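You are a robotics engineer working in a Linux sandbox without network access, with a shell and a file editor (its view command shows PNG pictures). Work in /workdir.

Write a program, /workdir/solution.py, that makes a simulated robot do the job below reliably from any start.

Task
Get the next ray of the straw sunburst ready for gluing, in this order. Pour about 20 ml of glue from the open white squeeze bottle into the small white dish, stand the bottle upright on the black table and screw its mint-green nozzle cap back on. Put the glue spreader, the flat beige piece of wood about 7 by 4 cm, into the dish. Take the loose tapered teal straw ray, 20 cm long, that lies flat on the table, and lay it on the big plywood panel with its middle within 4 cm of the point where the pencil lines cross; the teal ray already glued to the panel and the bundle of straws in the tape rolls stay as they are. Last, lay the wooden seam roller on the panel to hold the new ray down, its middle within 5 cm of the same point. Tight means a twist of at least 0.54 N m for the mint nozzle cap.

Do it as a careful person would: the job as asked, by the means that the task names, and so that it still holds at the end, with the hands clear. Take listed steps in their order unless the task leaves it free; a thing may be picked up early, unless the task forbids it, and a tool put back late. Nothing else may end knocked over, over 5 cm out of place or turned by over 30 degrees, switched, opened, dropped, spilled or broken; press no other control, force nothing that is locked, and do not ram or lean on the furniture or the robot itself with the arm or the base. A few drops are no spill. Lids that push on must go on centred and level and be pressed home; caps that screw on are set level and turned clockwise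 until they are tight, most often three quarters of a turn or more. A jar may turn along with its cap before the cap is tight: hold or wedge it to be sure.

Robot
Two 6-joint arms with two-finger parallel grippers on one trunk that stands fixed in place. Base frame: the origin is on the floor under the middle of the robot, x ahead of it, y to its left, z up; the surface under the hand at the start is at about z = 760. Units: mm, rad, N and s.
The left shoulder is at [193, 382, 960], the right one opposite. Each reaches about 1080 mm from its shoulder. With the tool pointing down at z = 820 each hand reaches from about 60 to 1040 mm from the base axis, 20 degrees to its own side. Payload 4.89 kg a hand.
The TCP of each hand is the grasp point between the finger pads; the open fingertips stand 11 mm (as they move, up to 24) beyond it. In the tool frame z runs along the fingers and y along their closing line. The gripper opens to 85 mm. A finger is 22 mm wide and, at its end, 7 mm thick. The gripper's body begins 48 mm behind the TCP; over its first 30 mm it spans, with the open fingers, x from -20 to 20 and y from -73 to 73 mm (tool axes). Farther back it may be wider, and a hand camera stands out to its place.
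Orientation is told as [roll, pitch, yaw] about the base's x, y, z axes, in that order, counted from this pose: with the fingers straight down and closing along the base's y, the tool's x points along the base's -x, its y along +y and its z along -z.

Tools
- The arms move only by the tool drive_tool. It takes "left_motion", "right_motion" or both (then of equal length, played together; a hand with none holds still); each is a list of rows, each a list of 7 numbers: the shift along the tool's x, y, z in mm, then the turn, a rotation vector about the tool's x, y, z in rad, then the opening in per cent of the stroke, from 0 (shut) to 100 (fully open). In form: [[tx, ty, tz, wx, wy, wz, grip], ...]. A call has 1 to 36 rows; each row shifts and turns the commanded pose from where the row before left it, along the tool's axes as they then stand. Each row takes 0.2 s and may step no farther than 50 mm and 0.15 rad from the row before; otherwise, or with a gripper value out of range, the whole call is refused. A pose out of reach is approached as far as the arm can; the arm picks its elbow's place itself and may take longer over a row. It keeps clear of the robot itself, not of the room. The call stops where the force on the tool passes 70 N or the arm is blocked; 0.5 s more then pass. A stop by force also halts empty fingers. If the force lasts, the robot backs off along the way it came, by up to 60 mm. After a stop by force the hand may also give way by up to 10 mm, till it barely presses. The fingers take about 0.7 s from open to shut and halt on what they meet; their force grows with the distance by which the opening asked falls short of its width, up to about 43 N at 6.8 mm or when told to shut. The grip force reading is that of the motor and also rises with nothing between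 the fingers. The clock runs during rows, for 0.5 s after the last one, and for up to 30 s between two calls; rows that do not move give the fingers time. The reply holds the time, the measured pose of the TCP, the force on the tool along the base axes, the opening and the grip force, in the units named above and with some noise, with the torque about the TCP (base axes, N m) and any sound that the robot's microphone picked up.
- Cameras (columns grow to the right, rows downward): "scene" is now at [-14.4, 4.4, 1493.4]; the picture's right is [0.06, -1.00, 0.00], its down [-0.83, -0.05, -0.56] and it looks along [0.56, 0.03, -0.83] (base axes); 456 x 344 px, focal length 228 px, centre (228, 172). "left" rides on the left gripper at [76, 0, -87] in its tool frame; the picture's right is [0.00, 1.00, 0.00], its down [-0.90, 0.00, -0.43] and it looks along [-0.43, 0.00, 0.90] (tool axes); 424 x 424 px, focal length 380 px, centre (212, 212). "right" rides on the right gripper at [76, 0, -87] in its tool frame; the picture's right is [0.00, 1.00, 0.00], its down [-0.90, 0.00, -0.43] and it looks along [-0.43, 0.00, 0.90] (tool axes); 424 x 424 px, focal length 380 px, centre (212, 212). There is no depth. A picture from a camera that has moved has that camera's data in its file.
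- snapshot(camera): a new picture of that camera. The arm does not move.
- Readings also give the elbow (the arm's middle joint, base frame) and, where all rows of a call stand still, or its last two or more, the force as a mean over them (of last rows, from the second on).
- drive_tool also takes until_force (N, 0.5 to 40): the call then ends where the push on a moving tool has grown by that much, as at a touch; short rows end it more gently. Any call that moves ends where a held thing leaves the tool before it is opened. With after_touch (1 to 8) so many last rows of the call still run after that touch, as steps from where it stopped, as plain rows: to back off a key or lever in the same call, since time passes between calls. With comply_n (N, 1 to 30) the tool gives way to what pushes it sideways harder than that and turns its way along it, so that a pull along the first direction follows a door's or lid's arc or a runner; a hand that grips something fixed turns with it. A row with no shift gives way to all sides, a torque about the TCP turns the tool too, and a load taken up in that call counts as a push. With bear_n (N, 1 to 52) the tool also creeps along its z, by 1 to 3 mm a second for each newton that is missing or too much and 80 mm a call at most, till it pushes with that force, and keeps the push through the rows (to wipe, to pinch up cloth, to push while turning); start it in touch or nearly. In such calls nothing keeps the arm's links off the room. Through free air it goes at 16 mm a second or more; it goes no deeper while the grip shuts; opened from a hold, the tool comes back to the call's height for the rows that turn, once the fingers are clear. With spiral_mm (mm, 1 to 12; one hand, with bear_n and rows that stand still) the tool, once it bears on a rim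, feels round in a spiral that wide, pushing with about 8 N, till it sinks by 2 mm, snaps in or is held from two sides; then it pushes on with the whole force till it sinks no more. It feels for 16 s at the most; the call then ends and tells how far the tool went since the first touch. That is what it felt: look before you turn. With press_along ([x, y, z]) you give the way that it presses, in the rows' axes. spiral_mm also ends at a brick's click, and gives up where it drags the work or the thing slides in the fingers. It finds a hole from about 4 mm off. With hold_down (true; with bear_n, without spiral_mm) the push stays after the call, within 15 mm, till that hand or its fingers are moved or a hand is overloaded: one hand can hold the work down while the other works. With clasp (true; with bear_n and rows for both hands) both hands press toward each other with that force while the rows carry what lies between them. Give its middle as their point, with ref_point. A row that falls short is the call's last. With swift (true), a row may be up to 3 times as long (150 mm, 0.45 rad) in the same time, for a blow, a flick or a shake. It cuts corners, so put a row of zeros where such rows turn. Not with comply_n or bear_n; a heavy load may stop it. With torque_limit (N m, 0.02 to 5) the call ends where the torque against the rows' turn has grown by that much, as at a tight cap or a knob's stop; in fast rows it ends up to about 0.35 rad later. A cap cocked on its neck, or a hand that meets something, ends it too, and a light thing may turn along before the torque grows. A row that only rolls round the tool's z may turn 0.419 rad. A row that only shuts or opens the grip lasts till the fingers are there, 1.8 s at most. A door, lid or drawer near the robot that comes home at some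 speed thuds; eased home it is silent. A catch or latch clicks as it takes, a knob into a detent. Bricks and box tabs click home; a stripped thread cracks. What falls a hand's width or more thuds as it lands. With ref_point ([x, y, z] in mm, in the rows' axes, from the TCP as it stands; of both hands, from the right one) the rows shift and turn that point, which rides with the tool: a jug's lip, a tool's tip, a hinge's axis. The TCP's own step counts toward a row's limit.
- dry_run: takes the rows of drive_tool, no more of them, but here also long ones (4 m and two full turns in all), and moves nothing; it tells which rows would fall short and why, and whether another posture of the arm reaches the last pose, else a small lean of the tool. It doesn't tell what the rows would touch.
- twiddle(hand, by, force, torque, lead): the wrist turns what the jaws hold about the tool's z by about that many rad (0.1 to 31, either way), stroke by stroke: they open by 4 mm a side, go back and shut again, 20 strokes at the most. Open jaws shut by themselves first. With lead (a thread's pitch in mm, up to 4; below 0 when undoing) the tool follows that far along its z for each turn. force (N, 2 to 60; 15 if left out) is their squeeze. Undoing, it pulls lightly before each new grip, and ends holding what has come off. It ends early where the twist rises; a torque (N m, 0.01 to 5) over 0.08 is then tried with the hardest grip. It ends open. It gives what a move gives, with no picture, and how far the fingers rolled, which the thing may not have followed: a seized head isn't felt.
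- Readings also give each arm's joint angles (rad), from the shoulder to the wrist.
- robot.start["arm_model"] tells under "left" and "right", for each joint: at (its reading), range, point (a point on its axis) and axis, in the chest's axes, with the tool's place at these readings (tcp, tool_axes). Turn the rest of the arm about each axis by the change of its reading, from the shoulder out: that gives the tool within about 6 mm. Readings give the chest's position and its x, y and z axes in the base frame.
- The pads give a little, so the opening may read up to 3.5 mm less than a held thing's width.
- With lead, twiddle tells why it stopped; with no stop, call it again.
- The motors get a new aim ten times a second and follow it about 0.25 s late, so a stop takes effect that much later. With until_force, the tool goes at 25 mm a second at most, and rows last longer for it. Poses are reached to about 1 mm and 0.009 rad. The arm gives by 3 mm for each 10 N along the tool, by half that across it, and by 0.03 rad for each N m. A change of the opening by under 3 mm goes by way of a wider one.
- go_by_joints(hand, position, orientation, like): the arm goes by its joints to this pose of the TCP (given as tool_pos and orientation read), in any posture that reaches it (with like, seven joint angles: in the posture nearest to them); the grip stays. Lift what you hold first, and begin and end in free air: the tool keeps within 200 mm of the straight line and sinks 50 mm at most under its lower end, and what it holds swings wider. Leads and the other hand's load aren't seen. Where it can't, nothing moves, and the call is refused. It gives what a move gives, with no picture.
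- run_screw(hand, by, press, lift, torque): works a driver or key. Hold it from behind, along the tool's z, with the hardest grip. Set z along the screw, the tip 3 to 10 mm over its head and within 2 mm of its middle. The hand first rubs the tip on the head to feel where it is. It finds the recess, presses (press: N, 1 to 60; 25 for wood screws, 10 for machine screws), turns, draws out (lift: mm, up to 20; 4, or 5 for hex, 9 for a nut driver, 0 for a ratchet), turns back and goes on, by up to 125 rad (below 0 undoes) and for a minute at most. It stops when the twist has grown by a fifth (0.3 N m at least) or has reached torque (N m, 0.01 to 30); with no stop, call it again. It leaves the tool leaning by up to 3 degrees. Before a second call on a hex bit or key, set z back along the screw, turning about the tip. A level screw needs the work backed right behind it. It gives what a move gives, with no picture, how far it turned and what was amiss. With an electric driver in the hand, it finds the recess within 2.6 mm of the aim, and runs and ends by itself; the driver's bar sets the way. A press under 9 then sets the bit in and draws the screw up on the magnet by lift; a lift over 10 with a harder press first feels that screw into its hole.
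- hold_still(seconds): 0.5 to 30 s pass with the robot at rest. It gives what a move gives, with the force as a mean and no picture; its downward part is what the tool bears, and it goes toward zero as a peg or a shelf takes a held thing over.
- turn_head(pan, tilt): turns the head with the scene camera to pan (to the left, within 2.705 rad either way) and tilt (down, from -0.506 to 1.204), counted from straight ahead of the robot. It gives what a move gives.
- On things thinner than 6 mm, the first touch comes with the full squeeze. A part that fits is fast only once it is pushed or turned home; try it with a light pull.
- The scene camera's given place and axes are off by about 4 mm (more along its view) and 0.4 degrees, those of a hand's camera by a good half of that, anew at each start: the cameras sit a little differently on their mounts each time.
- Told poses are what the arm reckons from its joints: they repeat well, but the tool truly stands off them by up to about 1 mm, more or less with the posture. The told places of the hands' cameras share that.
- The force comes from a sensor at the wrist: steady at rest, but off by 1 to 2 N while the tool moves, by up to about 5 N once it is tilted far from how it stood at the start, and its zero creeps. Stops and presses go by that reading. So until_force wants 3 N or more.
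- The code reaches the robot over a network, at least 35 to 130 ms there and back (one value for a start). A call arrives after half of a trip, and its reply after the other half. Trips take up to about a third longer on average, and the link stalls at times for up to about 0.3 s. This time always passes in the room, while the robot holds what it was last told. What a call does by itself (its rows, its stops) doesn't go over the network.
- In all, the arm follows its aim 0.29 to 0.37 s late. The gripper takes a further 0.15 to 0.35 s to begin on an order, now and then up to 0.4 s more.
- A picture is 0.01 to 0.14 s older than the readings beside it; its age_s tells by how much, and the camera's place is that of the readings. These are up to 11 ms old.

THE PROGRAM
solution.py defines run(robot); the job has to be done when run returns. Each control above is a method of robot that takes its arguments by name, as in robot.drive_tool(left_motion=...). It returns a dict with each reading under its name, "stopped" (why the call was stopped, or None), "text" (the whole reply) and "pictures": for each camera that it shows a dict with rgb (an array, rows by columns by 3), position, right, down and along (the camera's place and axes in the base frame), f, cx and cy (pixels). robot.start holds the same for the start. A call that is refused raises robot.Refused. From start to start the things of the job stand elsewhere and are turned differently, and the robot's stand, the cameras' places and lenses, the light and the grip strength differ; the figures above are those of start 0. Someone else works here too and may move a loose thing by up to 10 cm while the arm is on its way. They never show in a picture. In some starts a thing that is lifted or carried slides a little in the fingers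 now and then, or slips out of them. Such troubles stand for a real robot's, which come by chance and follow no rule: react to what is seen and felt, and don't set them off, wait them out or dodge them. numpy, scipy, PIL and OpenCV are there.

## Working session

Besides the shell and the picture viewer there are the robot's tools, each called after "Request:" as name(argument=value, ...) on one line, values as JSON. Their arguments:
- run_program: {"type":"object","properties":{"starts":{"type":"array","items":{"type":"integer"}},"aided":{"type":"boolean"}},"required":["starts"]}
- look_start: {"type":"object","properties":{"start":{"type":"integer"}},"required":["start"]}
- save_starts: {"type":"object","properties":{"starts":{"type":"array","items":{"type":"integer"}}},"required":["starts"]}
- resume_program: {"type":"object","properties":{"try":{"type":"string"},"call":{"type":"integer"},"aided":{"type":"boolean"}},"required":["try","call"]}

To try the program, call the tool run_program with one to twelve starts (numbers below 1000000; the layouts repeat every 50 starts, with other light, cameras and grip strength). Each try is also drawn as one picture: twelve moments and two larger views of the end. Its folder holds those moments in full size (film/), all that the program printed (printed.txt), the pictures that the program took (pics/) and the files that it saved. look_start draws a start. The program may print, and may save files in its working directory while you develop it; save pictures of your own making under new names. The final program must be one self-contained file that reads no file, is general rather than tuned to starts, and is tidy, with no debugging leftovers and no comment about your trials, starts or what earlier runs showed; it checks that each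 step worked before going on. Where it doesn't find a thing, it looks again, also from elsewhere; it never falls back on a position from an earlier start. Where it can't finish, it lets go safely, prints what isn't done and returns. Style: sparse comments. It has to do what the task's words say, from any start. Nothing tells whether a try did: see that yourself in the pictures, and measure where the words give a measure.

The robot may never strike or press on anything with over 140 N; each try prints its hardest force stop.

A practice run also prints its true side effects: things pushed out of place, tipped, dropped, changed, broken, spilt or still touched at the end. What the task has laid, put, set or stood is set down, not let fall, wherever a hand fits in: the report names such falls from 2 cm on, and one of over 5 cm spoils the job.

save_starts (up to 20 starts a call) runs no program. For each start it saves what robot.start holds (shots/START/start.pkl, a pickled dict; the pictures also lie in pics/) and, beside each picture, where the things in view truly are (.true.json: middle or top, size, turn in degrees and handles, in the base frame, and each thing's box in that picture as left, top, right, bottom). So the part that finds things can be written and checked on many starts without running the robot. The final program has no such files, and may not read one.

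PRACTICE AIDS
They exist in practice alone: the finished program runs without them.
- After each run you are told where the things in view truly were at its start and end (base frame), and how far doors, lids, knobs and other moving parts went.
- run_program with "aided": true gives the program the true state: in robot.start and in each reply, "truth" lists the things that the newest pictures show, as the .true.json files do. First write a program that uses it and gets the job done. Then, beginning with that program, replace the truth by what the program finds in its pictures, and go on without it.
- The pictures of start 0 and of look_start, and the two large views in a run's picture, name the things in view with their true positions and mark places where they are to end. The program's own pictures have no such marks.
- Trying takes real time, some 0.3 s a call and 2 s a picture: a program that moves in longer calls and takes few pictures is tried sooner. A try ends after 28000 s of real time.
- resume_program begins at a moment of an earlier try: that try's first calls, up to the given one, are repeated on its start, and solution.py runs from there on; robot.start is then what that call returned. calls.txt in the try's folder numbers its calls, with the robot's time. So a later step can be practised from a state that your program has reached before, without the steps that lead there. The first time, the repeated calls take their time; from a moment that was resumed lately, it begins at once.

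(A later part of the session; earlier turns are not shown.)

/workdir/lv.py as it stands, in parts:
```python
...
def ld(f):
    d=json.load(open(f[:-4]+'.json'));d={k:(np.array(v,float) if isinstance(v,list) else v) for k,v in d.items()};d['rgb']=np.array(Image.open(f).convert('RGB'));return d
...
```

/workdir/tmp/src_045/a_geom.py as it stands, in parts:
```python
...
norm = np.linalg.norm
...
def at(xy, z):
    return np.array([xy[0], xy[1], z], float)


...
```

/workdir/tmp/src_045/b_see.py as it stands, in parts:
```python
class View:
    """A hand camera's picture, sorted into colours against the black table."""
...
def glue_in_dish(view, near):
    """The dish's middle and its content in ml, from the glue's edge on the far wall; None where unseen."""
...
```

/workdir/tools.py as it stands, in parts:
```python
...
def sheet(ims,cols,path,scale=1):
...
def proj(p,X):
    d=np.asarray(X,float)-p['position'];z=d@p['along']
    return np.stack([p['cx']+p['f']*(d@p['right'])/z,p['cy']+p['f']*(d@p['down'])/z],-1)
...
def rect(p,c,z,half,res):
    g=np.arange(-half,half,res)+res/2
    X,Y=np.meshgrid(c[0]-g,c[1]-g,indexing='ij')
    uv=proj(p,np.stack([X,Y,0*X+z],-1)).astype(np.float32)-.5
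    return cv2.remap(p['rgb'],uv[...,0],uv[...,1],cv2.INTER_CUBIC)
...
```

Request:
run_program(starts=[555,556,558,564,566,574,575,583,590,592])

```text
start 555: the program ran to its end; ended at 567 s after 303 calls; force stops 0; side effects: none; picture: runs/046_start555/film.png
truly, at the start (base frame, mm): white glue bottle middle [570.0, 591.0, 833.0], turned 148.0 degrees; white glue dish middle [716.0, 618.0, 774.0], turned 113.0 degrees; black work table top [710.0, 200.0, 760.0], turned 90.0 degrees; veneer glue spreader middle [732.0, 489.0, 762.0], turned -108.0 degrees; cut teal ray middle [550.0, -130.0, 760.0], its own corners [[650.0, -134.0, 760.0], [450.0, -121.0, 760.0], [450.0, -130.0, 760.0], [650.0, -135.0, 760.0]], 100% lying open; pencilled plywood panel middle [649.0, 199.0, 765.0], turned 135.0 degrees; wooden seam roller middle [569.0, -96.0, 773.0], turned 93.0 degrees; veneer slip middle [534.0, -16.0, 760.0], turned 92.0 degrees; mint nozzle cap middle [460.0, 420.0, 786.0], turned 90.0 degrees; masking tape roll middle [606.0, 440.0, 814.0], turned -70.0 degrees; seam roller wheel middle [503.0, -106.0, 775.0], turned to -1.4 degrees (shut 0.0, open 360.0); masking tape roll middle [800.0, -110.0, 886.0], turned 70.0 degrees; red glue brush middle [520.0, 675.0, 764.0], turned 6.0 degrees; straw sliver middle [604.0, 439.0, 787.0], its own corners [[624.0, 406.0, 760.0], [582.0, 468.0, 817.0], [585.0, 470.0, 817.0], [627.0, 408.0, 760.0]], 100% lying open; masking tape roll middle [606.0, 439.0, 778.0], turned 160.0 degrees; long teal straw middle [827.0, -100.0, 884.0], its own corners [[773.0, -92.0, 760.0], [894.0, -117.0, 1001.0], [894.0, -109.0, 1001.0], [773.0, -84.0, 761.0]], 82% lying open
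truly, at the end (base frame, mm): white glue bottle middle [455.0, 264.0, 833.0], turned 64.0 degrees; white glue dish middle [716.0, 618.0, 774.0], turned 113.0 degrees; black work table top [710.0, 200.0, 760.0], turned 90.0 degrees; veneer glue spreader middle [716.0, 618.0, 775.0], turned 179.0 degrees; cut teal ray middle [654.0, 185.0, 769.0], its own corners [[721.0, 259.0, 769.0], [583.0, 114.0, 769.0], [590.0, 108.0, 769.0], [722.0, 258.0, 769.0]], 100% lying open; pencilled plywood panel middle [649.0, 199.0, 765.0], turned 135.0 degrees; wooden seam roller middle [672.0, 188.0, 783.0], turned -44.0 degrees; mint nozzle cap middle [455.0, 264.0, 919.0], turned 1.0 degrees; seam roller wheel middle [714.0, 240.0, 784.0], turned to -60.2 degrees (shut 0.0, open 360.0); white straightedge middle [622.0, 330.0, 773.0], turned 90.0 degrees; masking tape roll middle [606.0, 440.0, 814.0], turned -70.0 degrees; masking tape roll middle [606.0, 439.0, 778.0], turned 160.0 degrees; masking tape roll middle [800.0, -110.0, 886.0], turned 70.0 degrees; long teal straw middle [827.0, -100.0, 884.0], its own corners [[773.0, -92.0, 760.0], [894.0, -117.0, 1001.0], [894.0, -109.0, 1001.0], [773.0, -84.0, 761.0]], 82% lying open; masking tape roll middle [801.0, -108.0, 850.0], turned -30.0 degrees; long teal straw middle [834.0, -113.0, 892.0], its own corners [[764.0, -101.0, 760.0], [922.0, -137.0, 1011.0], [924.0, -129.0, 1011.0], [766.0, -93.0, 760.0]], 93% lying open
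truly, parts that move: seam roller wheel turns from 0 (shut) to 360 (open) degrees: -1.4 at the start, -60.2 to -1.2 on the way, -60.2 at the end; press platen slides from 0 (shut) to 58 (open) mm: 0 at the start, 0 to 0 on the way, 0 at the end; press hand wheel turns from 0 (shut) to 2088 (open) degrees: 0 at the start, 0 to 0 on the way, 0 at the end
Trouble: the left hand did not get through: stopped in row 16 (left hand): the held thing left the tool; the commanded pose is now the measured one.
All done.

start 556: the program ran to its end; ended at 473 s after 262 calls; force stops 0; side effects: none; picture: runs/046_start556/film.png
truly, at the start (base frame, mm): white glue bottle middle [500.0, 644.0, 833.0], turned 24.0 degrees; white glue dish middle [667.0, 639.0, 774.0], turned 1.0 degrees; black work table top [760.0, 250.0, 760.0], turned 90.0 degrees; veneer glue spreader middle [819.0, 582.0, 762.0], turned -164.0 degrees; cut teal ray middle [600.0, -80.0, 760.0], its own corners [[700.0, -84.0, 760.0], [500.0, -71.0, 760.0], [500.0, -80.0, 760.0], [700.0, -85.0, 760.0]], 100% lying open; pencilled plywood panel middle [699.0, 249.0, 765.0], turned 135.0 degrees; wooden seam roller middle [780.0, 59.0, 773.0], turned 135.0 degrees; veneer slip middle [584.0, 34.0, 760.0], turned 92.0 degrees; seam roller wheel middle [738.0, 8.0, 775.0], turned to -1.4 degrees (shut 0.0, open 360.0); masking tape roll middle [850.0, -60.0, 886.0], turned 70.0 degrees; mint nozzle cap middle [510.0, 470.0, 786.0], turned 90.0 degrees; masking tape roll middle [851.0, -58.0, 850.0], turned -30.0 degrees; long teal straw middle [877.0, -50.0, 884.0], its own corners [[823.0, -42.0, 760.0], [944.0, -67.0, 1001.0], [944.0, -59.0, 1001.0], [823.0, -34.0, 761.0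]], 82% lying open; long teal straw middle [884.0, -63.0, 892.0], its own corners [[814.0, -51.0, 760.0], [972.0, -87.0, 1011.0], [974.0, -79.0, 1011.0], [816.0, -43.0, 760.0]], 93% lying open; long teal straw middle [875.0, -82.0, 889.0], its own corners [[814.0, -70.0, 761.0], [949.0, -109.0, 1008.0], [952.0, -101.0, 1008.0], [817.0, -62.0, 760.0]], 91% lying open; long teal straw middle [891.0, -75.0, 896.0], its own corners [[813.0, -60.0, 760.0], [997.0, -107.0, 1009.0], [1000.0, -99.0, 1009.0], [815.0, -52.0, 760.0]], 100% lying open
truly, at the end (base frame, mm): white glue bottle middle [501.0, 310.0, 833.0], turned -67.0 degrees; white glue dish middle [667.0, 639.0, 774.0], turned 1.0 degrees; black work table top [760.0, 250.0, 760.0], turned 90.0 degrees; cut teal ray middle [709.0, 242.0, 769.0], its own corners [[774.0, 318.0, 769.0], [640.0, 170.0, 769.0], [646.0, 164.0, 769.0], [775.0, 317.0, 769.0]], 100% lying open; pencilled plywood panel middle [699.0, 249.0, 765.0], turned 135.0 degrees; wooden seam roller middle [705.0, 250.0, 783.0], turned 138.0 degrees; mint nozzle cap middle [501.0, 310.0, 919.0], turned -6.0 degrees; seam roller wheel middle [665.0, 196.0, 784.0], turned to 0.3 degrees (shut 0.0, open 360.0); white straightedge middle [672.0, 380.0, 773.0], turned 90.0 degrees; masking tape roll middle [656.0, 490.0, 814.0], turned -70.0 degrees; masking tape roll middle [656.0, 489.0, 778.0], turned 160.0 degrees; masking tape roll middle [850.0, -60.0, 886.0], turned 70.0 degrees; long teal straw middle [877.0, -50.0, 884.0], its own corners [[823.0, -42.0, 760.0], [944.0, -67.0, 1001.0], [944.0, -59.0, 1001.0], [823.0, -34.0, 761.0]], 82% lying open; masking tape roll middle [851.0, -58.0, 850.0], turned -30.0 degrees; long teal straw middle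 [884.0, -63.0, 892.0], its own corners [[814.0, -51.0, 760.0], [972.0, -87.0, 1011.0], [974.0, -79.0, 1011.0], [816.0, -43.0, 760.0]], 93% lying open; masking tape roll middle [849.0, -62.0, 814.0], turned -130.0 degrees
truly, parts that move: seam roller wheel turns from 0 (shut) to 360 (open) degrees: -1.4 at the start, -1.6 to 0.3 on the way, 0.3 at the end; press platen slides from 0 (shut) to 58 (open) mm: 0 at the start, 0 to 0 on the way, 0 at the end; press hand wheel turns from 0 (shut) to 2088 (open) degrees: 0 at the start, 0 to 0 on the way, 0 at the end
All done.

start 558: the program ran to its end; ended at 469 s after 253 calls; force stops 0; side effects: none; picture: runs/046_start558/film.png
truly, at the start (base frame, mm): white glue bottle middle [534.0, 632.0, 833.0], turned -157.0 degrees; white glue dish middle [688.0, 643.0, 774.0], turned 87.0 degrees; black work table top [760.0, 250.0, 760.0], turned 90.0 degrees; veneer glue spreader middle [807.0, 621.0, 762.0], turned 66.0 degrees; cut teal ray middle [600.0, -80.0, 760.0], its own corners [[700.0, -84.0, 760.0], [500.0, -71.0, 760.0], [500.0, -80.0, 760.0], [700.0, -85.0, 760.0]], 100% lying open; pencilled plywood panel middle [699.0, 249.0, 765.0], turned 135.0 degrees; wooden seam roller middle [780.0, 59.0, 773.0], turned 135.0 degrees; veneer slip middle [584.0, 34.0, 760.0], turned 92.0 degrees; mint nozzle cap middle [510.0, 470.0, 786.0], turned 90.0 degrees; seam roller wheel middle [738.0, 8.0, 775.0], turned to -1.4 degrees (shut 0.0, open 360.0); masking tape roll middle [656.0, 490.0, 814.0], turned -70.0 degrees; small hammer middle [604.0, -205.0, 771.0], turned 28.0 degrees; masking tape roll middle [850.0, -60.0, 886.0], turned 70.0 degrees
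truly, at the end (base frame, mm): white glue bottle middle [503.0, 315.0, 833.0], turned 119.0 degrees; white glue dish middle [689.0, 644.0, 774.0], turned 86.0 degrees; black work table top [760.0, 250.0, 760.0], turned 90.0 degrees; cut teal ray middle [707.0, 239.0, 769.0], its own corners [[769.0, 317.0, 769.0], [641.0, 164.0, 769.0], [648.0, 158.0, 769.0], [770.0, 316.0, 769.0]], 100% lying open; pencilled plywood panel middle [699.0, 249.0, 765.0], turned 135.0 degrees; wooden seam roller middle [707.0, 244.0, 783.0], turned 141.0 degrees; mint nozzle cap middle [503.0, 315.0, 919.0], turned 17.0 degrees; seam roller wheel middle [670.0, 189.0, 784.0], turned to -0.3 degrees (shut 0.0, open 360.0); white straightedge middle [672.0, 380.0, 773.0], turned 90.0 degrees; masking tape roll middle [656.0, 490.0, 814.0], turned -70.0 degrees; masking tape roll middle [656.0, 489.0, 778.0], turned 160.0 degrees; masking tape roll middle [850.0, -60.0, 886.0], turned 70.0 degrees; long teal straw middle [877.0, -50.0, 884.0], its own corners [[823.0, -42.0, 760.0], [944.0, -67.0, 1001.0], [944.0, -59.0, 1001.0], [823.0, -34.0, 761.0]], 82% lying open; masking tape roll middle [851.0, -58.0, 850.0], turned -30.0 degrees; long teal straw middle [884.0, -63.0, 892.0], its own corners [[814.0, -51.0, 760.0], [972.0, -87.0, 1011.0], [974.0, -79.0, 1011.0], [816.0, -43.0, 760.0]], 93% lying open; masking tape roll middle [849.0, -62.0, 814.0], turned -130.0 degrees
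truly, parts that move: seam roller wheel turns from 0 (shut) to 360 (open) degrees: -1.4 at the start, -2.2 to -0.3 on the way, -0.3 at the end; press platen slides from 0 (shut) to 58 (open) mm: 0 at the start, 0 to 0 on the way, 0 at the end; press hand wheel turns from 0 (shut) to 2088 (open) degrees: 0 at the start, 0 to 0 on the way, 0 at the end
All done.

start 564: the program ran to its end; ended at 471 s after 254 calls; force stops 0; side effects: none; picture: runs/046_start564/film.png
truly, at the start (base frame, mm): white glue bottle middle [523.0, 565.0, 833.0], turned -29.0 degrees; white glue dish middle [741.0, 583.0, 774.0], turned -102.0 degrees; black work table top [760.0, 200.0, 760.0], turned 90.0 degrees; veneer glue spreader middle [894.0, 475.0, 762.0], turned -2.0 degrees; cut teal ray middle [600.0, -130.0, 760.0], its own corners [[700.0, -134.0, 760.0], [500.0, -121.0, 760.0], [500.0, -130.0, 760.0], [700.0, -135.0, 760.0]], 100% lying open; pencilled plywood panel middle [699.0, 199.0, 765.0], turned 135.0 degrees; wooden seam roller middle [780.0, 9.0, 773.0], turned 135.0 degrees; mint nozzle cap middle [510.0, 420.0, 786.0], turned 90.0 degrees; masking tape roll middle [656.0, 440.0, 814.0], turned -70.0 degrees; veneer slip middle [584.0, -16.0, 760.0], turned 92.0 degrees; masking tape roll middle [656.0, 439.0, 778.0], turned 160.0 degrees; red glue brush middle [570.0, 675.0, 764.0], turned 6.0 degrees; straw sliver middle [675.0, 446.0, 761.0], its own corners [[687.0, 424.0, 760.0], [669.0, 470.0, 760.0], [664.0, 468.0, 760.0], [681.0, 422.0, 760.0]], 100% lying open; white straightedge middle [672.0, 330.0, 773.0], turned 90.0 degrees
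truly, at the end (base frame, mm): white glue bottle middle [504.0, 263.0, 833.0], turned -57.0 degrees; white glue dish middle [741.0, 583.0, 774.0], turned -102.0 degrees; black work table top [760.0, 200.0, 760.0], turned 90.0 degrees; veneer glue spreader middle [741.0, 584.0, 775.0], turned 0.0 degrees; cut teal ray middle [708.0, 194.0, 769.0], its own corners [[765.0, 277.0, 769.0], [655.0, 110.0, 769.0], [647.0, 115.0, 769.0], [764.0, 277.0, 769.0]], 100% lying open; pencilled plywood panel middle [699.0, 199.0, 765.0], turned 135.0 degrees; wooden seam roller middle [713.0, 183.0, 783.0], turned -34.0 degrees; mint nozzle cap middle [504.0, 263.0, 919.0], turned 8.0 degrees; seam roller wheel middle [745.0, 241.0, 784.0], turned to -1.5 degrees (shut 0.0, open 360.0); white straightedge middle [672.0, 330.0, 773.0], turned 90.0 degrees; masking tape roll middle [656.0, 440.0, 814.0], turned -70.0 degrees; masking tape roll middle [656.0, 439.0, 778.0], turned 160.0 degrees; masking tape roll middle [850.0, -110.0, 886.0], turned 70.0 degrees; long teal straw middle [877.0, -100.0, 884.0], its own corners [[823.0, -92.0, 760.0], [944.0, -117.0, 1001.0], [944.0, -109.0, 1001.0], [823.0, -84.0, 761.0]], 82% lying open; masking tape roll middle [851.0, -108.0, 850.0], turned -30.0 degrees; long teal straw middle [884.0, -113.0, 892.0], its own corners [[814.0, -101.0, 760.0], [972.0, -137.0, 1011.0], [974.0, -129.0, 1011.0], [816.0, -93.0, 760.0]], 93% lying open
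truly, parts that move: press platen slides from 0 (shut) to 58 (open) mm: 0 at the start, 0 to 0 on the way, 0 at the end; press hand wheel turns from 0 (shut) to 2088 (open) degrees: 0 at the start, 0 to 0 on the way, 0 at the end; seam roller wheel turns from 0 (shut) to 360 (open) degrees: -1.4 at the start, -1.7 to -1.4 on the way, -1.5 at the end
All done.

start 566: the program ran to its end; ended at 554 s after 298 calls; force stops 0; side effects: none; picture: runs/046_start566/film.png
truly, at the start (base frame, mm): white glue bottle middle [528.0, 509.0, 833.0], turned 69.0 degrees; white glue dish middle [787.0, 564.0, 774.0], turned -80.0 degrees; black work table top [760.0, 150.0, 760.0], turned 90.0 degrees; veneer glue spreader middle [810.0, 430.0, 762.0], turned 90.0 degrees; cut teal ray middle [600.0, -180.0, 760.0], its own corners [[700.0, -184.0, 760.0], [500.0, -171.0, 760.0], [500.0, -180.0, 760.0], [700.0, -185.0, 760.0]], 100% lying open; pencilled plywood panel middle [699.0, 149.0, 765.0], turned 135.0 degrees; wooden seam roller middle [780.0, -41.0, 773.0], turned 135.0 degrees; veneer slip middle [584.0, -66.0, 760.0], turned 92.0 degrees; seam roller wheel middle [738.0, -92.0, 775.0], turned to -1.4 degrees (shut 0.0, open 360.0); masking tape roll middle [850.0, -160.0, 886.0], turned 70.0 degrees; masking tape roll middle [656.0, 390.0, 814.0], turned -70.0 degrees; masking tape roll middle [851.0, -158.0, 850.0], turned -30.0 degrees; red glue brush middle [570.0, 625.0, 764.0], turned 6.0 degrees; straw sliver middle [654.0, 389.0, 787.0], its own corners [[674.0, 356.0, 760.0], [632.0, 418.0, 817.0], [635.0, 420.0, 817.0], [677.0, 358.0, 760.0]], 100% lying open; mint nozzle cap middle [510.0, 370.0, 786.0], turned 90.0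 degrees; long teal straw middle [891.0, -175.0, 896.0], its own corners [[813.0, -160.0, 760.0], [997.0, -207.0, 1009.0], [1000.0, -199.0, 1009.0], [815.0, -152.0, 760.0]], 100% lying open
truly, at the end (base frame, mm): white glue bottle middle [502.0, 214.0, 833.0], turned 35.0 degrees; white glue dish middle [787.0, 564.0, 774.0], turned -80.0 degrees; black work table top [760.0, 150.0, 760.0], turned 90.0 degrees; veneer glue spreader middle [787.0, 564.0, 776.0], turned 0.0 degrees; cut teal ray middle [705.0, 143.0, 769.0], its own corners [[763.0, 224.0, 769.0], [651.0, 59.0, 769.0], [644.0, 64.0, 769.0], [762.0, 225.0, 769.0]], 100% lying open; pencilled plywood panel middle [699.0, 149.0, 765.0], turned 135.0 degrees; wooden seam roller middle [710.0, 133.0, 783.0], turned -35.0 degrees; mint nozzle cap middle [502.0, 214.0, 919.0], turned -7.0 degrees; seam roller wheel middle [743.0, 191.0, 784.0], turned to -55.9 degrees (shut 0.0, open 360.0); white straightedge middle [672.0, 280.0, 773.0], turned 90.0 degrees; masking tape roll middle [656.0, 390.0, 814.0], turned -70.0 degrees; masking tape roll middle [656.0, 389.0, 778.0], turned 160.0 degrees; masking tape roll middle [850.0, -160.0, 886.0], turned 70.0 degrees; long teal straw middle [877.0, -150.0, 884.0], its own corners [[823.0, -142.0, 760.0], [944.0, -167.0, 1001.0], [944.0, -159.0, 1001.0], [823.0, -134.0, 761.0]], 82% lying open; masking tape roll middle [851.0, -158.0, 850.0], turned -30.0 degrees; long teal straw middle [884.0, -163.0, 892.0], its own corners [[814.0, -151.0, 760.0], [972.0, -187.0, 1011.0], [974.0, -179.0, 1011.0], [816.0, -143.0, 760.0]], 93% lying open
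truly, parts that move: seam roller wheel turns from 0 (shut) to 360 (open) degrees: -1.4 at the start, -56 to -1.4 on the way, -55.9 at the end; press platen slides from 0 (shut) to 58 (open) mm: 0 at the start, 0 to 0 on the way, 0 at the end; press hand wheel turns from 0 (shut) to 2088 (open) degrees: 0 at the start, 0 to 0 on the way, 0 at the end
Trouble: the left hand did not get through: stopped in row 18 (left hand): the held thing left the tool; the commanded pose is now the measured one.
All done.

start 574: the program ran to its end; ended at 466 s after 256 calls; force stops 0; side effects: none; picture: runs/046_start574/film.png
truly, at the start (base frame, mm): white glue bottle middle [538.0, 448.0, 833.0], turned 167.0 degrees; white glue dish middle [851.0, 558.0, 774.0], turned -94.0 degrees; black work table top [810.0, 150.0, 760.0], turned 90.0 degrees; veneer glue spreader middle [874.0, 430.0, 762.0], turned -124.0 degrees; cut teal ray middle [650.0, -180.0, 760.0], its own corners [[750.0, -184.0, 760.0], [550.0, -171.0, 760.0], [550.0, -180.0, 760.0], [750.0, -185.0, 760.0]], 100% lying open; pencilled plywood panel middle [749.0, 149.0, 765.0], turned 135.0 degrees; wooden seam roller middle [830.0, -41.0, 773.0], turned 135.0 degrees; veneer slip middle [634.0, -66.0, 760.0], turned 92.0 degrees; mint nozzle cap middle [560.0, 370.0, 786.0], turned 90.0 degrees; masking tape roll middle [706.0, 390.0, 814.0], turned -70.0 degrees; seam roller wheel middle [788.0, -92.0, 775.0], turned to -1.4 degrees (shut 0.0, open 360.0); straw sliver middle [704.0, 389.0, 787.0], its own corners [[724.0, 356.0, 760.0], [682.0, 418.0, 817.0], [685.0, 420.0, 817.0], [727.0, 358.0, 760.0]], 100% lying open; masking tape roll middle [706.0, 389.0, 778.0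], turned 160.0 degrees; masking tape roll middle [900.0, -160.0, 886.0], turned 70.0 degrees; small hammer middle [654.0, -305.0, 771.0], turned 28.0 degrees; red glue brush middle [620.0, 625.0, 764.0], turned 6.0 degrees
truly, at the end (base frame, mm): white glue bottle middle [553.0, 215.0, 833.0], turned 153.0 degrees; white glue dish middle [851.0, 558.0, 774.0], turned -94.0 degrees; black work table top [810.0, 150.0, 760.0], turned 90.0 degrees; cut teal ray middle [768.0, 130.0, 769.0], its own corners [[837.0, 203.0, 769.0], [695.0, 61.0, 769.0], [701.0, 55.0, 769.0], [837.0, 202.0, 769.0]], 100% lying open; pencilled plywood panel middle [749.0, 149.0, 765.0], turned 135.0 degrees; wooden seam roller middle [772.0, 121.0, 783.0], turned -44.0 degrees; mint nozzle cap middle [553.0, 215.0, 919.0], turned 1.0 degrees; seam roller wheel middle [814.0, 173.0, 784.0], turned to -0.9 degrees (shut 0.0, open 360.0); white straightedge middle [722.0, 280.0, 773.0], turned 90.0 degrees; masking tape roll middle [706.0, 390.0, 814.0], turned -70.0 degrees; masking tape roll middle [706.0, 389.0, 778.0], turned 160.0 degrees; masking tape roll middle [900.0, -160.0, 886.0], turned 70.0 degrees; long teal straw middle [927.0, -150.0, 884.0], its own corners [[873.0, -142.0, 760.0], [994.0, -167.0, 1001.0], [994.0, -159.0, 1001.0], [873.0, -134.0, 761.0]], 82% lying open; masking tape roll middle [901.0, -158.0, 850.0], turned -30.0 degrees; long teal straw middle [934.0, -163.0, 892.0], its own corners [[864.0, -151.0, 760.0], [1022.0, -187.0, 1011.0], [1024.0, -179.0, 1011.0], [866.0, -143.0, 760.0]], 93% lying open; masking tape roll middle [899.0, -162.0, 814.0], turned -130.0 degrees
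truly, parts that move: seam roller wheel turns from 0 (shut) to 360 (open) degrees: -1.4 at the start, -1.4 to -0.9 on the way, -0.9 at the end; press hand wheel turns from 0 (shut) to 2088 (open) degrees: 0 at the start, 0 to 0 on the way, 0 at the end; press platen slides from 0 (shut) to 58 (open) mm: 0 at the start, 0 to 0 on the way, 0 at the end
All done.

start 575: the program ran to its end; ended at 465 s after 260 calls; force stops 0; side effects: none; picture: runs/046_start575/film.png
truly, at the start (base frame, mm): white glue bottle middle [534.0, 498.0, 833.0], turned 94.0 degrees; white glue dish middle [770.0, 600.0, 774.0], turned 90.0 degrees; black work table top [810.0, 200.0, 760.0], turned 90.0 degrees; veneer glue spreader middle [870.0, 543.0, 762.0], turned 87.0 degrees; cut teal ray middle [650.0, -130.0, 760.0], its own corners [[750.0, -134.0, 760.0], [550.0, -121.0, 760.0], [550.0, -130.0, 760.0], [750.0, -135.0, 760.0]], 100% lying open; pencilled plywood panel middle [749.0, 199.0, 765.0], turned 135.0 degrees; wooden seam roller middle [845.0, -235.0, 773.0], turned 73.0 degrees; veneer slip middle [634.0, -16.0, 760.0], turned 92.0 degrees; mint nozzle cap middle [560.0, 420.0, 786.0], turned 90.0 degrees; masking tape roll middle [706.0, 440.0, 814.0], turned -70.0 degrees; masking tape roll middle [900.0, -110.0, 886.0], turned 70.0 degrees; masking tape roll middle [706.0, 439.0, 778.0], turned 160.0 degrees; red glue brush middle [620.0, 675.0, 764.0], turned 6.0 degrees; masking tape roll middle [901.0, -108.0, 850.0], turned -30.0 degrees; long teal straw middle [927.0, -100.0, 884.0], its own corners [[873.0, -92.0, 760.0], [994.0, -117.0, 1001.0], [994.0, -109.0, 1001.0], [873.0, -84.0, 761.0]], 82% lying open; straw sliver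 middle [725.0, 446.0, 761.0], its own corners [[737.0, 424.0, 760.0], [719.0, 470.0, 760.0], [714.0, 468.0, 760.0], [731.0, 422.0, 760.0]], 100% lying open
truly, at the end (base frame, mm): white glue bottle middle [552.0, 267.0, 833.0], turned 65.0 degrees; white glue dish middle [770.0, 600.0, 774.0], turned 90.0 degrees; black work table top [810.0, 200.0, 760.0], turned 90.0 degrees; veneer glue spreader middle [770.0, 600.0, 776.0], turned 1.0 degrees; cut teal ray middle [755.0, 196.0, 769.0], its own corners [[811.0, 279.0, 769.0], [695.0, 116.0, 769.0], [702.0, 112.0, 769.0], [812.0, 278.0, 769.0]], 100% lying open; pencilled plywood panel middle [749.0, 199.0, 765.0], turned 135.0 degrees; wooden seam roller middle [757.0, 186.0, 783.0], turned -34.0 degrees; mint nozzle cap middle [552.0, 267.0, 919.0], turned 6.0 degrees; seam roller wheel middle [789.0, 244.0, 784.0], turned to -2.7 degrees (shut 0.0, open 360.0); white straightedge middle [722.0, 330.0, 773.0], turned 90.0 degrees; masking tape roll middle [706.0, 440.0, 814.0], turned -70.0 degrees; masking tape roll middle [706.0, 439.0, 778.0], turned 160.0 degrees; masking tape roll middle [900.0, -110.0, 886.0], turned 70.0 degrees; masking tape roll middle [901.0, -108.0, 850.0], turned -30.0 degrees; masking tape roll middle [899.0, -112.0, 814.0], turned -130.0 degrees; masking tape roll middle [900.0, -110.0, 778.0], turned 130.0 degrees
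truly, parts that move: press hand wheel turns from 0 (shut) to 2088 (open) degrees: 0 at the start, 0 to 0 on the way, 0 at the end; press platen slides from 0 (shut) to 58 (open) mm: 0 at the start, 0 to 0 on the way, 0 at the end; seam roller wheel turns from 0 (shut) to 360 (open) degrees: -1.4 at the start, -3.8 to -1.4 on the way, -2.7 at the end
All done.

start 583: the program ran to its end; ended at 465 s after 258 calls; force stops 0; side effects: none; picture: runs/046_start583/film.png
truly, at the start (base frame, mm): white glue bottle middle [550.0, 536.0, 833.0], turned -31.0 degrees; white glue dish middle [798.0, 619.0, 774.0], turned 156.0 degrees; black work table top [810.0, 200.0, 760.0], turned 90.0 degrees; veneer glue spreader middle [835.0, 498.0, 762.0], turned 107.0 degrees; cut teal ray middle [650.0, -130.0, 760.0], its own corners [[750.0, -134.0, 760.0], [550.0, -121.0, 760.0], [550.0, -130.0, 760.0], [750.0, -135.0, 760.0]], 100% lying open; pencilled plywood panel middle [749.0, 199.0, 765.0], turned 135.0 degrees; wooden seam roller middle [830.0, 9.0, 773.0], turned 135.0 degrees; masking tape roll middle [706.0, 440.0, 814.0], turned -70.0 degrees; mint nozzle cap middle [560.0, 420.0, 786.0], turned 90.0 degrees; straw sliver middle [704.0, 439.0, 787.0], its own corners [[724.0, 406.0, 760.0], [682.0, 468.0, 817.0], [685.0, 470.0, 817.0], [727.0, 408.0, 760.0]], 100% lying open; masking tape roll middle [706.0, 439.0, 778.0], turned 160.0 degrees; red glue brush middle [620.0, 675.0, 764.0], turned 6.0 degrees; straw sliver middle [725.0, 446.0, 761.0], its own corners [[737.0, 424.0, 760.0], [719.0, 470.0, 760.0], [714.0, 468.0, 760.0], [731.0, 422.0, 760.0]], 100% lying open; veneer slip middle [634.0, -16.0, 760.0], turned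 92.0 degrees; white straightedge middle [722.0, 330.0, 773.0], turned 90.0 degrees
truly, at the end (base frame, mm): white glue bottle middle [555.0, 265.0, 833.0], turned -57.0 degrees; white glue dish middle [798.0, 619.0, 774.0], turned 156.0 degrees; black work table top [810.0, 200.0, 760.0], turned 90.0 degrees; cut teal ray middle [753.0, 188.0, 769.0], its own corners [[814.0, 267.0, 769.0], [687.0, 113.0, 769.0], [694.0, 107.0, 769.0], [815.0, 267.0, 769.0]], 100% lying open; pencilled plywood panel middle [749.0, 199.0, 765.0], turned 135.0 degrees; wooden seam roller middle [758.0, 187.0, 783.0], turned -38.0 degrees; mint nozzle cap middle [555.0, 265.0, 919.0], turned -5.0 degrees; seam roller wheel middle [794.0, 243.0, 784.0], turned to -1.4 degrees (shut 0.0, open 360.0); white straightedge middle [722.0, 330.0, 773.0], turned 90.0 degrees; masking tape roll middle [706.0, 440.0, 814.0], turned -70.0 degrees; masking tape roll middle [706.0, 439.0, 778.0], turned 160.0 degrees; masking tape roll middle [900.0, -110.0, 886.0], turned 70.0 degrees; long teal straw middle [927.0, -100.0, 884.0], its own corners [[873.0, -92.0, 760.0], [994.0, -117.0, 1001.0], [994.0, -109.0, 1001.0], [873.0, -84.0, 761.0]], 82% lying open; masking tape roll middle [901.0, -108.0, 850.0], turned -30.0 degrees; long teal straw middle [934.0, -113.0, 892.0], its own corners [[864.0, -101.0, 760.0], [1022.0, -137.0, 1011.0], [1024.0, -129.0, 1011.0], [866.0, -93.0, 760.0]], 93% lying open; masking tape roll middle [899.0, -112.0, 814.0], turned -130.0 degrees
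truly, parts that move: press platen slides from 0 (shut) to 58 (open) mm: 0 at the start, 0 to 0 on the way, 0 at the end; press hand wheel turns from 0 (shut) to 2088 (open) degrees: 0 at the start, 0 to 0 on the way, 0 at the end; seam roller wheel turns from 0 (shut) to 360 (open) degrees: -1.4 at the start, -1.9 to -1.4 on the way, -1.4 at the end
Trouble: the left hand did not get through: stopped in row 4 (left hand): the held thing left the tool; the commanded pose is now the measured one.
All done.

start 590: the program ran to its end; ended at 724 s after 533 calls; force stops 0; side effects: none; picture: runs/046_start590/film.png
truly, at the start (base frame, mm): white glue bottle middle [587.0, 447.0, 833.0], turned 86.0 degrees; white glue dish middle [843.0, 575.0, 774.0], turned 94.0 degrees; black work table top [810.0, 150.0, 760.0], turned 90.0 degrees; veneer glue spreader middle [869.0, 457.0, 762.0], turned -169.0 degrees; cut teal ray middle [650.0, -180.0, 760.0], its own corners [[750.0, -184.0, 760.0], [550.0, -171.0, 760.0], [550.0, -180.0, 760.0], [750.0, -185.0, 760.0]], 100% lying open; pencilled plywood panel middle [749.0, 149.0, 765.0], turned 135.0 degrees; wooden seam roller middle [830.0, -41.0, 773.0], turned 135.0 degrees; mint nozzle cap middle [560.0, 370.0, 786.0], turned 90.0 degrees; masking tape roll middle [706.0, 390.0, 814.0], turned -70.0 degrees; straw sliver middle [704.0, 389.0, 787.0], its own corners [[724.0, 356.0, 760.0], [682.0, 418.0, 817.0], [685.0, 420.0, 817.0], [727.0, 358.0, 760.0]], 100% lying open; masking tape roll middle [706.0, 389.0, 778.0], turned 160.0 degrees; veneer slip middle [634.0, -66.0, 760.0], turned 92.0 degrees; red glue brush middle [620.0, 625.0, 764.0], turned 6.0 degrees; straw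 sliver middle [725.0, 396.0, 761.0], its own corners [[737.0, 374.0, 760.0], [719.0, 420.0, 760.0], [714.0, 418.0, 760.0], [731.0, 372.0, 760.0]], 100% lying open; white straightedge middle [722.0, 280.0, 773.0], turned 90.0 degrees
truly, at the end (base frame, mm): white glue bottle middle [593.0, 451.0, 833.0], turned 83.0 degrees; white glue dish middle [843.0, 575.0, 774.0], turned 94.0 degrees; black work table top [810.0, 150.0, 760.0], turned 90.0 degrees; veneer glue spreader middle [869.0, 457.0, 762.0], turned -169.0 degrees; cut teal ray middle [650.0, -180.0, 760.0], its own corners [[750.0, -184.0, 760.0], [550.0, -171.0, 760.0], [550.0, -180.0, 760.0], [750.0, -185.0, 760.0]], 100% lying open; pencilled plywood panel middle [749.0, 149.0, 765.0], turned 135.0 degrees; wooden seam roller middle [830.0, -41.0, 773.0], turned 135.0 degrees
truly, parts that move: press platen slides from 0 (shut) to 58 (open) mm: 0 at the start, 0 to 0 on the way, 0 at the end; press hand wheel turns from 0 (shut) to 2088 (open) degrees: 0 at the start, 0 to 0 on the way, 0 at the end; seam roller wheel turns from 0 (shut) to 360 (open) degrees: -1.4 at the start, -1.4 to -1.4 on the way, -1.4 at the end
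Trouble: too little glue came out.
Trouble: too little glue came out.
Trouble: too little glue came out.
Trouble: too little glue came out.
Not done: pour the glue and stand the bottle; screw the cap on; put the spreader in the dish; lay the ray; lay the roller on the ray.

start 592: the program ran to its end; ended at 468 s after 259 calls; force stops 0; side effects: none; picture: runs/046_start592/film.png
truly, at the start (base frame, mm): white glue bottle middle [502.0, 639.0, 833.0], turned -25.0 degrees; white glue dish middle [706.0, 652.0, 774.0], turned -152.0 degrees; black work table top [710.0, 250.0, 760.0], turned 90.0 degrees; veneer glue spreader middle [723.0, 536.0, 762.0], turned 21.0 degrees; cut teal ray middle [550.0, -80.0, 760.0], its own corners [[650.0, -84.0, 760.0], [450.0, -71.0, 760.0], [450.0, -80.0, 760.0], [650.0, -85.0, 760.0]], 100% lying open; pencilled plywood panel middle [649.0, 249.0, 765.0], turned 135.0 degrees; wooden seam roller middle [730.0, 59.0, 773.0], turned 135.0 degrees; mint nozzle cap middle [460.0, 470.0, 786.0], turned 90.0 degrees; veneer slip middle [534.0, 34.0, 760.0], turned 92.0 degrees; masking tape roll middle [606.0, 490.0, 814.0], turned -70.0 degrees; seam roller wheel middle [688.0, 8.0, 775.0], turned to -1.4 degrees (shut 0.0, open 360.0); masking tape roll middle [606.0, 489.0, 778.0], turned 160.0 degrees; masking tape roll middle [800.0, -60.0, 886.0], turned 70.0 degrees; straw sliver middle [625.0, 496.0, 761.0], its own corners [[637.0, 474.0, 760.0], [619.0, 520.0, 760.0], [614.0, 518.0, 760.0], [631.0, 472.0, 760.0]], 100% lying open; white straightedge middle [622.0, 380.0, 773.0], turned 90.0 degrees; masking tape roll middle [801.0, -58.0, 850.0], turned -30.0 degrees
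truly, at the end (base frame, mm): white glue bottle middle [451.0, 314.0, 833.0], turned -115.0 degrees; white glue dish middle [706.0, 652.0, 774.0], turned -152.0 degrees; black work table top [710.0, 250.0, 760.0], turned 90.0 degrees; veneer glue spreader middle [706.0, 653.0, 775.0], turned 1.0 degrees; cut teal ray middle [653.0, 244.0, 769.0], its own corners [[715.0, 323.0, 769.0], [588.0, 168.0, 769.0], [595.0, 162.0, 769.0], [716.0, 322.0, 769.0]], 100% lying open; pencilled plywood panel middle [649.0, 249.0, 765.0], turned 135.0 degrees; wooden seam roller middle [657.0, 244.0, 783.0], turned -40.0 degrees; mint nozzle cap middle [451.0, 314.0, 919.0], turned 0.0 degrees; seam roller wheel middle [695.0, 299.0, 784.0], turned to -1.0 degrees (shut 0.0, open 360.0); white straightedge middle [622.0, 380.0, 773.0], turned 90.0 degrees; masking tape roll middle [606.0, 490.0, 814.0], turned -70.0 degrees; masking tape roll middle [606.0, 489.0, 778.0], turned 160.0 degrees; masking tape roll middle [800.0, -60.0, 886.0], turned 70.0 degrees; long teal straw middle [827.0, -50.0, 884.0], its own corners [[773.0, -42.0, 760.0], [894.0, -67.0, 1001.0], [894.0, -59.0, 1001.0], [773.0, -34.0, 761.0]], 82% lying open; masking tape roll middle [801.0, -58.0, 850.0], turned -30.0 degrees; long teal straw middle [834.0, -63.0, 892.0], its own corners [[764.0, -51.0, 760.0], [922.0, -87.0, 1011.0], [924.0, -79.0, 1011.0], [766.0, -43.0, 760.0]], 93% lying open
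truly, parts that move: seam roller wheel turns from 0 (shut) to 360 (open) degrees: -1.4 at the start, -1.9 to -1 on the way, -1 at the end; press hand wheel turns from 0 (shut) to 2088 (open) degrees: 0 at the start, 0 to 0 on the way, 0 at the end; press platen slides from 0 (shut) to 58 (open) mm: 0 at the start, 0 to 0 on the way, 0 at the end
All done.
```

```bash
cd /workdir; cat > dq.py <<'E'
from lv import *
from PIL import ImageDraw
import multiprocessing as mp
cv2.setNumThreads(1)
D={590:(843,575),555:(716,618),556:(667,639),558:(688,643),564:(741,583),566:(787,564),574:(851,558),575:(770,600),583:(798,619),592:(706,652)}
def job(s):
    xy=np.array(D[s],float);fs=sorted(f for f in glob.glob(f'runs/046_start{s}/pics/*.png') if 'scene' not in f)
    out=[];ws=[];lefts=[];ims=[]
    for f in fs:
        d=ld(f);uv=proj(d,at(xy,786));dist=norm(d['position']-at(xy,786))
        if 'right' in f and norm(uv-212)<40 and dist<560:
            ml=glue_in_dish(View(d,85),xy)[1];out.append(None if ml is None else round(float(ml),1));ws.append((f,d))
        if 'left' in f and norm(uv-212)<110 and dist<520: lefts.append((f,d))
    if s==590:
        print(s,[(f[-13:-10],o) for (f,_),o in zip(ws,out)])
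        sel=[ws[i] for i in np.linspace(0,len(ws)-1,12).astype(int)]
        sheet([d['rgb'] for f,d in sel],4,'tmp_590.png');print([f[-13:-10] for f,d in sel])
        return []
    print(s,'first',out[:2],'last',out[-4:],len(out))
    for f,d in [ws[-1],lefts[-1]]:
        im=Image.fromarray(rect(d,xy,778,56,.5));ImageDraw.Draw(im).text((3,3),f'{s} {f[-13:-4]}',fill=(255,0,0));ims.append(np.array(im))
    return ims
if __name__=='__main__':
    with mp.Pool(2) as p: sheet(sum(p.map(job,D,1),[]),6,'tmp.png')
E
time timeout 120 python3 dq.py
```

```text
590 [('044', 35.4), ('050', 35.4), ('052', 35.6), ('054', 35.8), ('056', 35.4), ('058', 35.6), ('061', 35.6), ('063', 35.6), ('065', 36.0), ('067', 35.8), ('069', 36.0), ('071', 35.8), ('074', 35.8), ('076', 36.4), ('078', 36.0), ('080', 37.0), ('082', 37.0), ('084', 35.8), ('086', 29.5), ('089', 32.8), ('091', 32.8), ('093', 36.4), ('095', None), ('097', None), ('098', None), ('103', 40.3), ('105', 43.9), ('107', None), ('109', None), ('110', None), ('115', 41.4), ('117', 47.1), ('119', None), ('120', None), ('125', 41.4), ('127', None), ('128', 46.9), ('130', None), ('131', None), ('136', 41.6), ('138', None), ('139', None), ('144', 41.6), ('146', 44.5), ('148', None), ('149', None), ('151', None), ('152', None), ('181', 41.6), ('187', 42.0), ('189', 41.8), ('191', 41.8), ('193', 42.2), ('195', 41.8), ('197', 41.2), ('199', 42.0), ('201', 42.0), ('203', 42.0), ('205', 42.6), ('208', 42.0), ('210', 42.2), ('212', 42.6), ('214', 42.6), ('216', 43.3), ('218', 42.2), ('220', 43.1), ('222', 43.1), ('224', 43.1), ('226', 49.8), ('228', 48.2), ('230', 49.5), ('232', 50.9), ('234', 51.8), ('236', 52.2), ('239', None), ('241', 51.5), ('243', None), ('245', 54.9), ('246', None), ('250', 47.8), ('252', None), ('254', 49.8), ('257',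 54.0), ('258', None), ('260', None), ('262', None), ('263', None), ('265', None), ('266', None), ('270', 49.8), ('272', None), ('274', 52.2), ('276', None), ('277', None), ('280', None), ('281', None), ('285', 51.3), ('287', None), ('288', None), ('290', None), ('291', None), ('296', 51.3), ('298', None), ('299', None), ('301', None), ('302', None), ('306', 51.3), ('308', 59.1), ('310', None), ('311', None), ('339', 51.1), ('344', 51.1), ('346', 51.3), ('349', 51.3), ('351', 51.1), ('353', 50.7), ('355', 50.9), ('357', 52.0), ('359', 51.8), ('361', 50.4), ('363', 51.5), ('365', 50.7), ('367', 51.8), ('369', 50.9), ('371', 50.7), ('373', 52.2), ('375', 52.2), ('377', 51.1), ('379', 53.1), ('381', 53.3), ('383', 55.6), ('385', None), ('387', 52.7), ('389', 57.0), ('394', 51.5), ('396', 53.6), ('400', 51.5), ('402', 53.3), ('404', 53.1), ('406', 57.5), ('410', 51.5), ('413', 56.1), ('417', 51.8), ('419', 53.3), ('421', 53.6), ('423', 53.1), ('425', 57.9), ('426', None), ('430', 51.3), ('432', 53.8), ('434', 57.2), ('437', 57.9), ('464', 51.5), ('469', 51.5), ('471', 51.3), ('473', 51.5), ('475', 51.3), ('477', 51.1), ('479', 51.3), ('481', 51.3), ('483', 51.3), ('485', 52.2), ('487', 52.2), ('489', 52.0), ('491', 52.0), ('493', 52.2), ('496', 52.2), ('498', 51.1), ('500', 52.2), ('502', 50.0), ('504', 53.3), ('506', 52.4), ('508', 52.7), ('510', 52.7), ('512', 52.7), ('514', 53.1), ('516', 56.5), ('520', 51.5), ('522', 53.1), ('524', 56.1), ('528', 51.3), ('531', 54.3), ('533', 55.2), ('535', 57.2), ('536', None), ('540', 51.3), ('542', 57.2), ('546', 51.3), ('548', 54.3), ('550', 54.5), ('552', 58.2), ('557', 51.3), ('559', 53.8), ('561', None)]
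['044', '084', '127', '193', '230', '265', '302', '367', '410', '477', '514', '561']
574 first [36.6, 36.6] last [54.3, 54.9, 57.7, 58.4] 43
583 first [37.4, 37.0] last [54.5, 55.4, 57.2, 59.1] 42
555 first [35.2, 35.8] last [52.4, 52.4, 56.8, 53.8] 45
556 first [36.6, 36.6] last [54.9, 56.1, 58.6, 59.1] 45
558 first [34.8, 34.8] last [52.9, 52.7, 54.5, 56.3] 43
564 first [36.8, 36.8] last [54.0, 55.4, 57.0, 57.7] 41
566 first [36.8, 36.8] last [55.9, 55.9, 59.6, 58.6] 45
575 first [37.6, 37.4] last [54.5, 55.4, 58.6, 59.3] 43
592 first [36.0, 35.8] last [54.5, 55.4, 55.9, 56.3] 41
real	0m13.368s
user	0m23.301s
sys	0m0.962s
```

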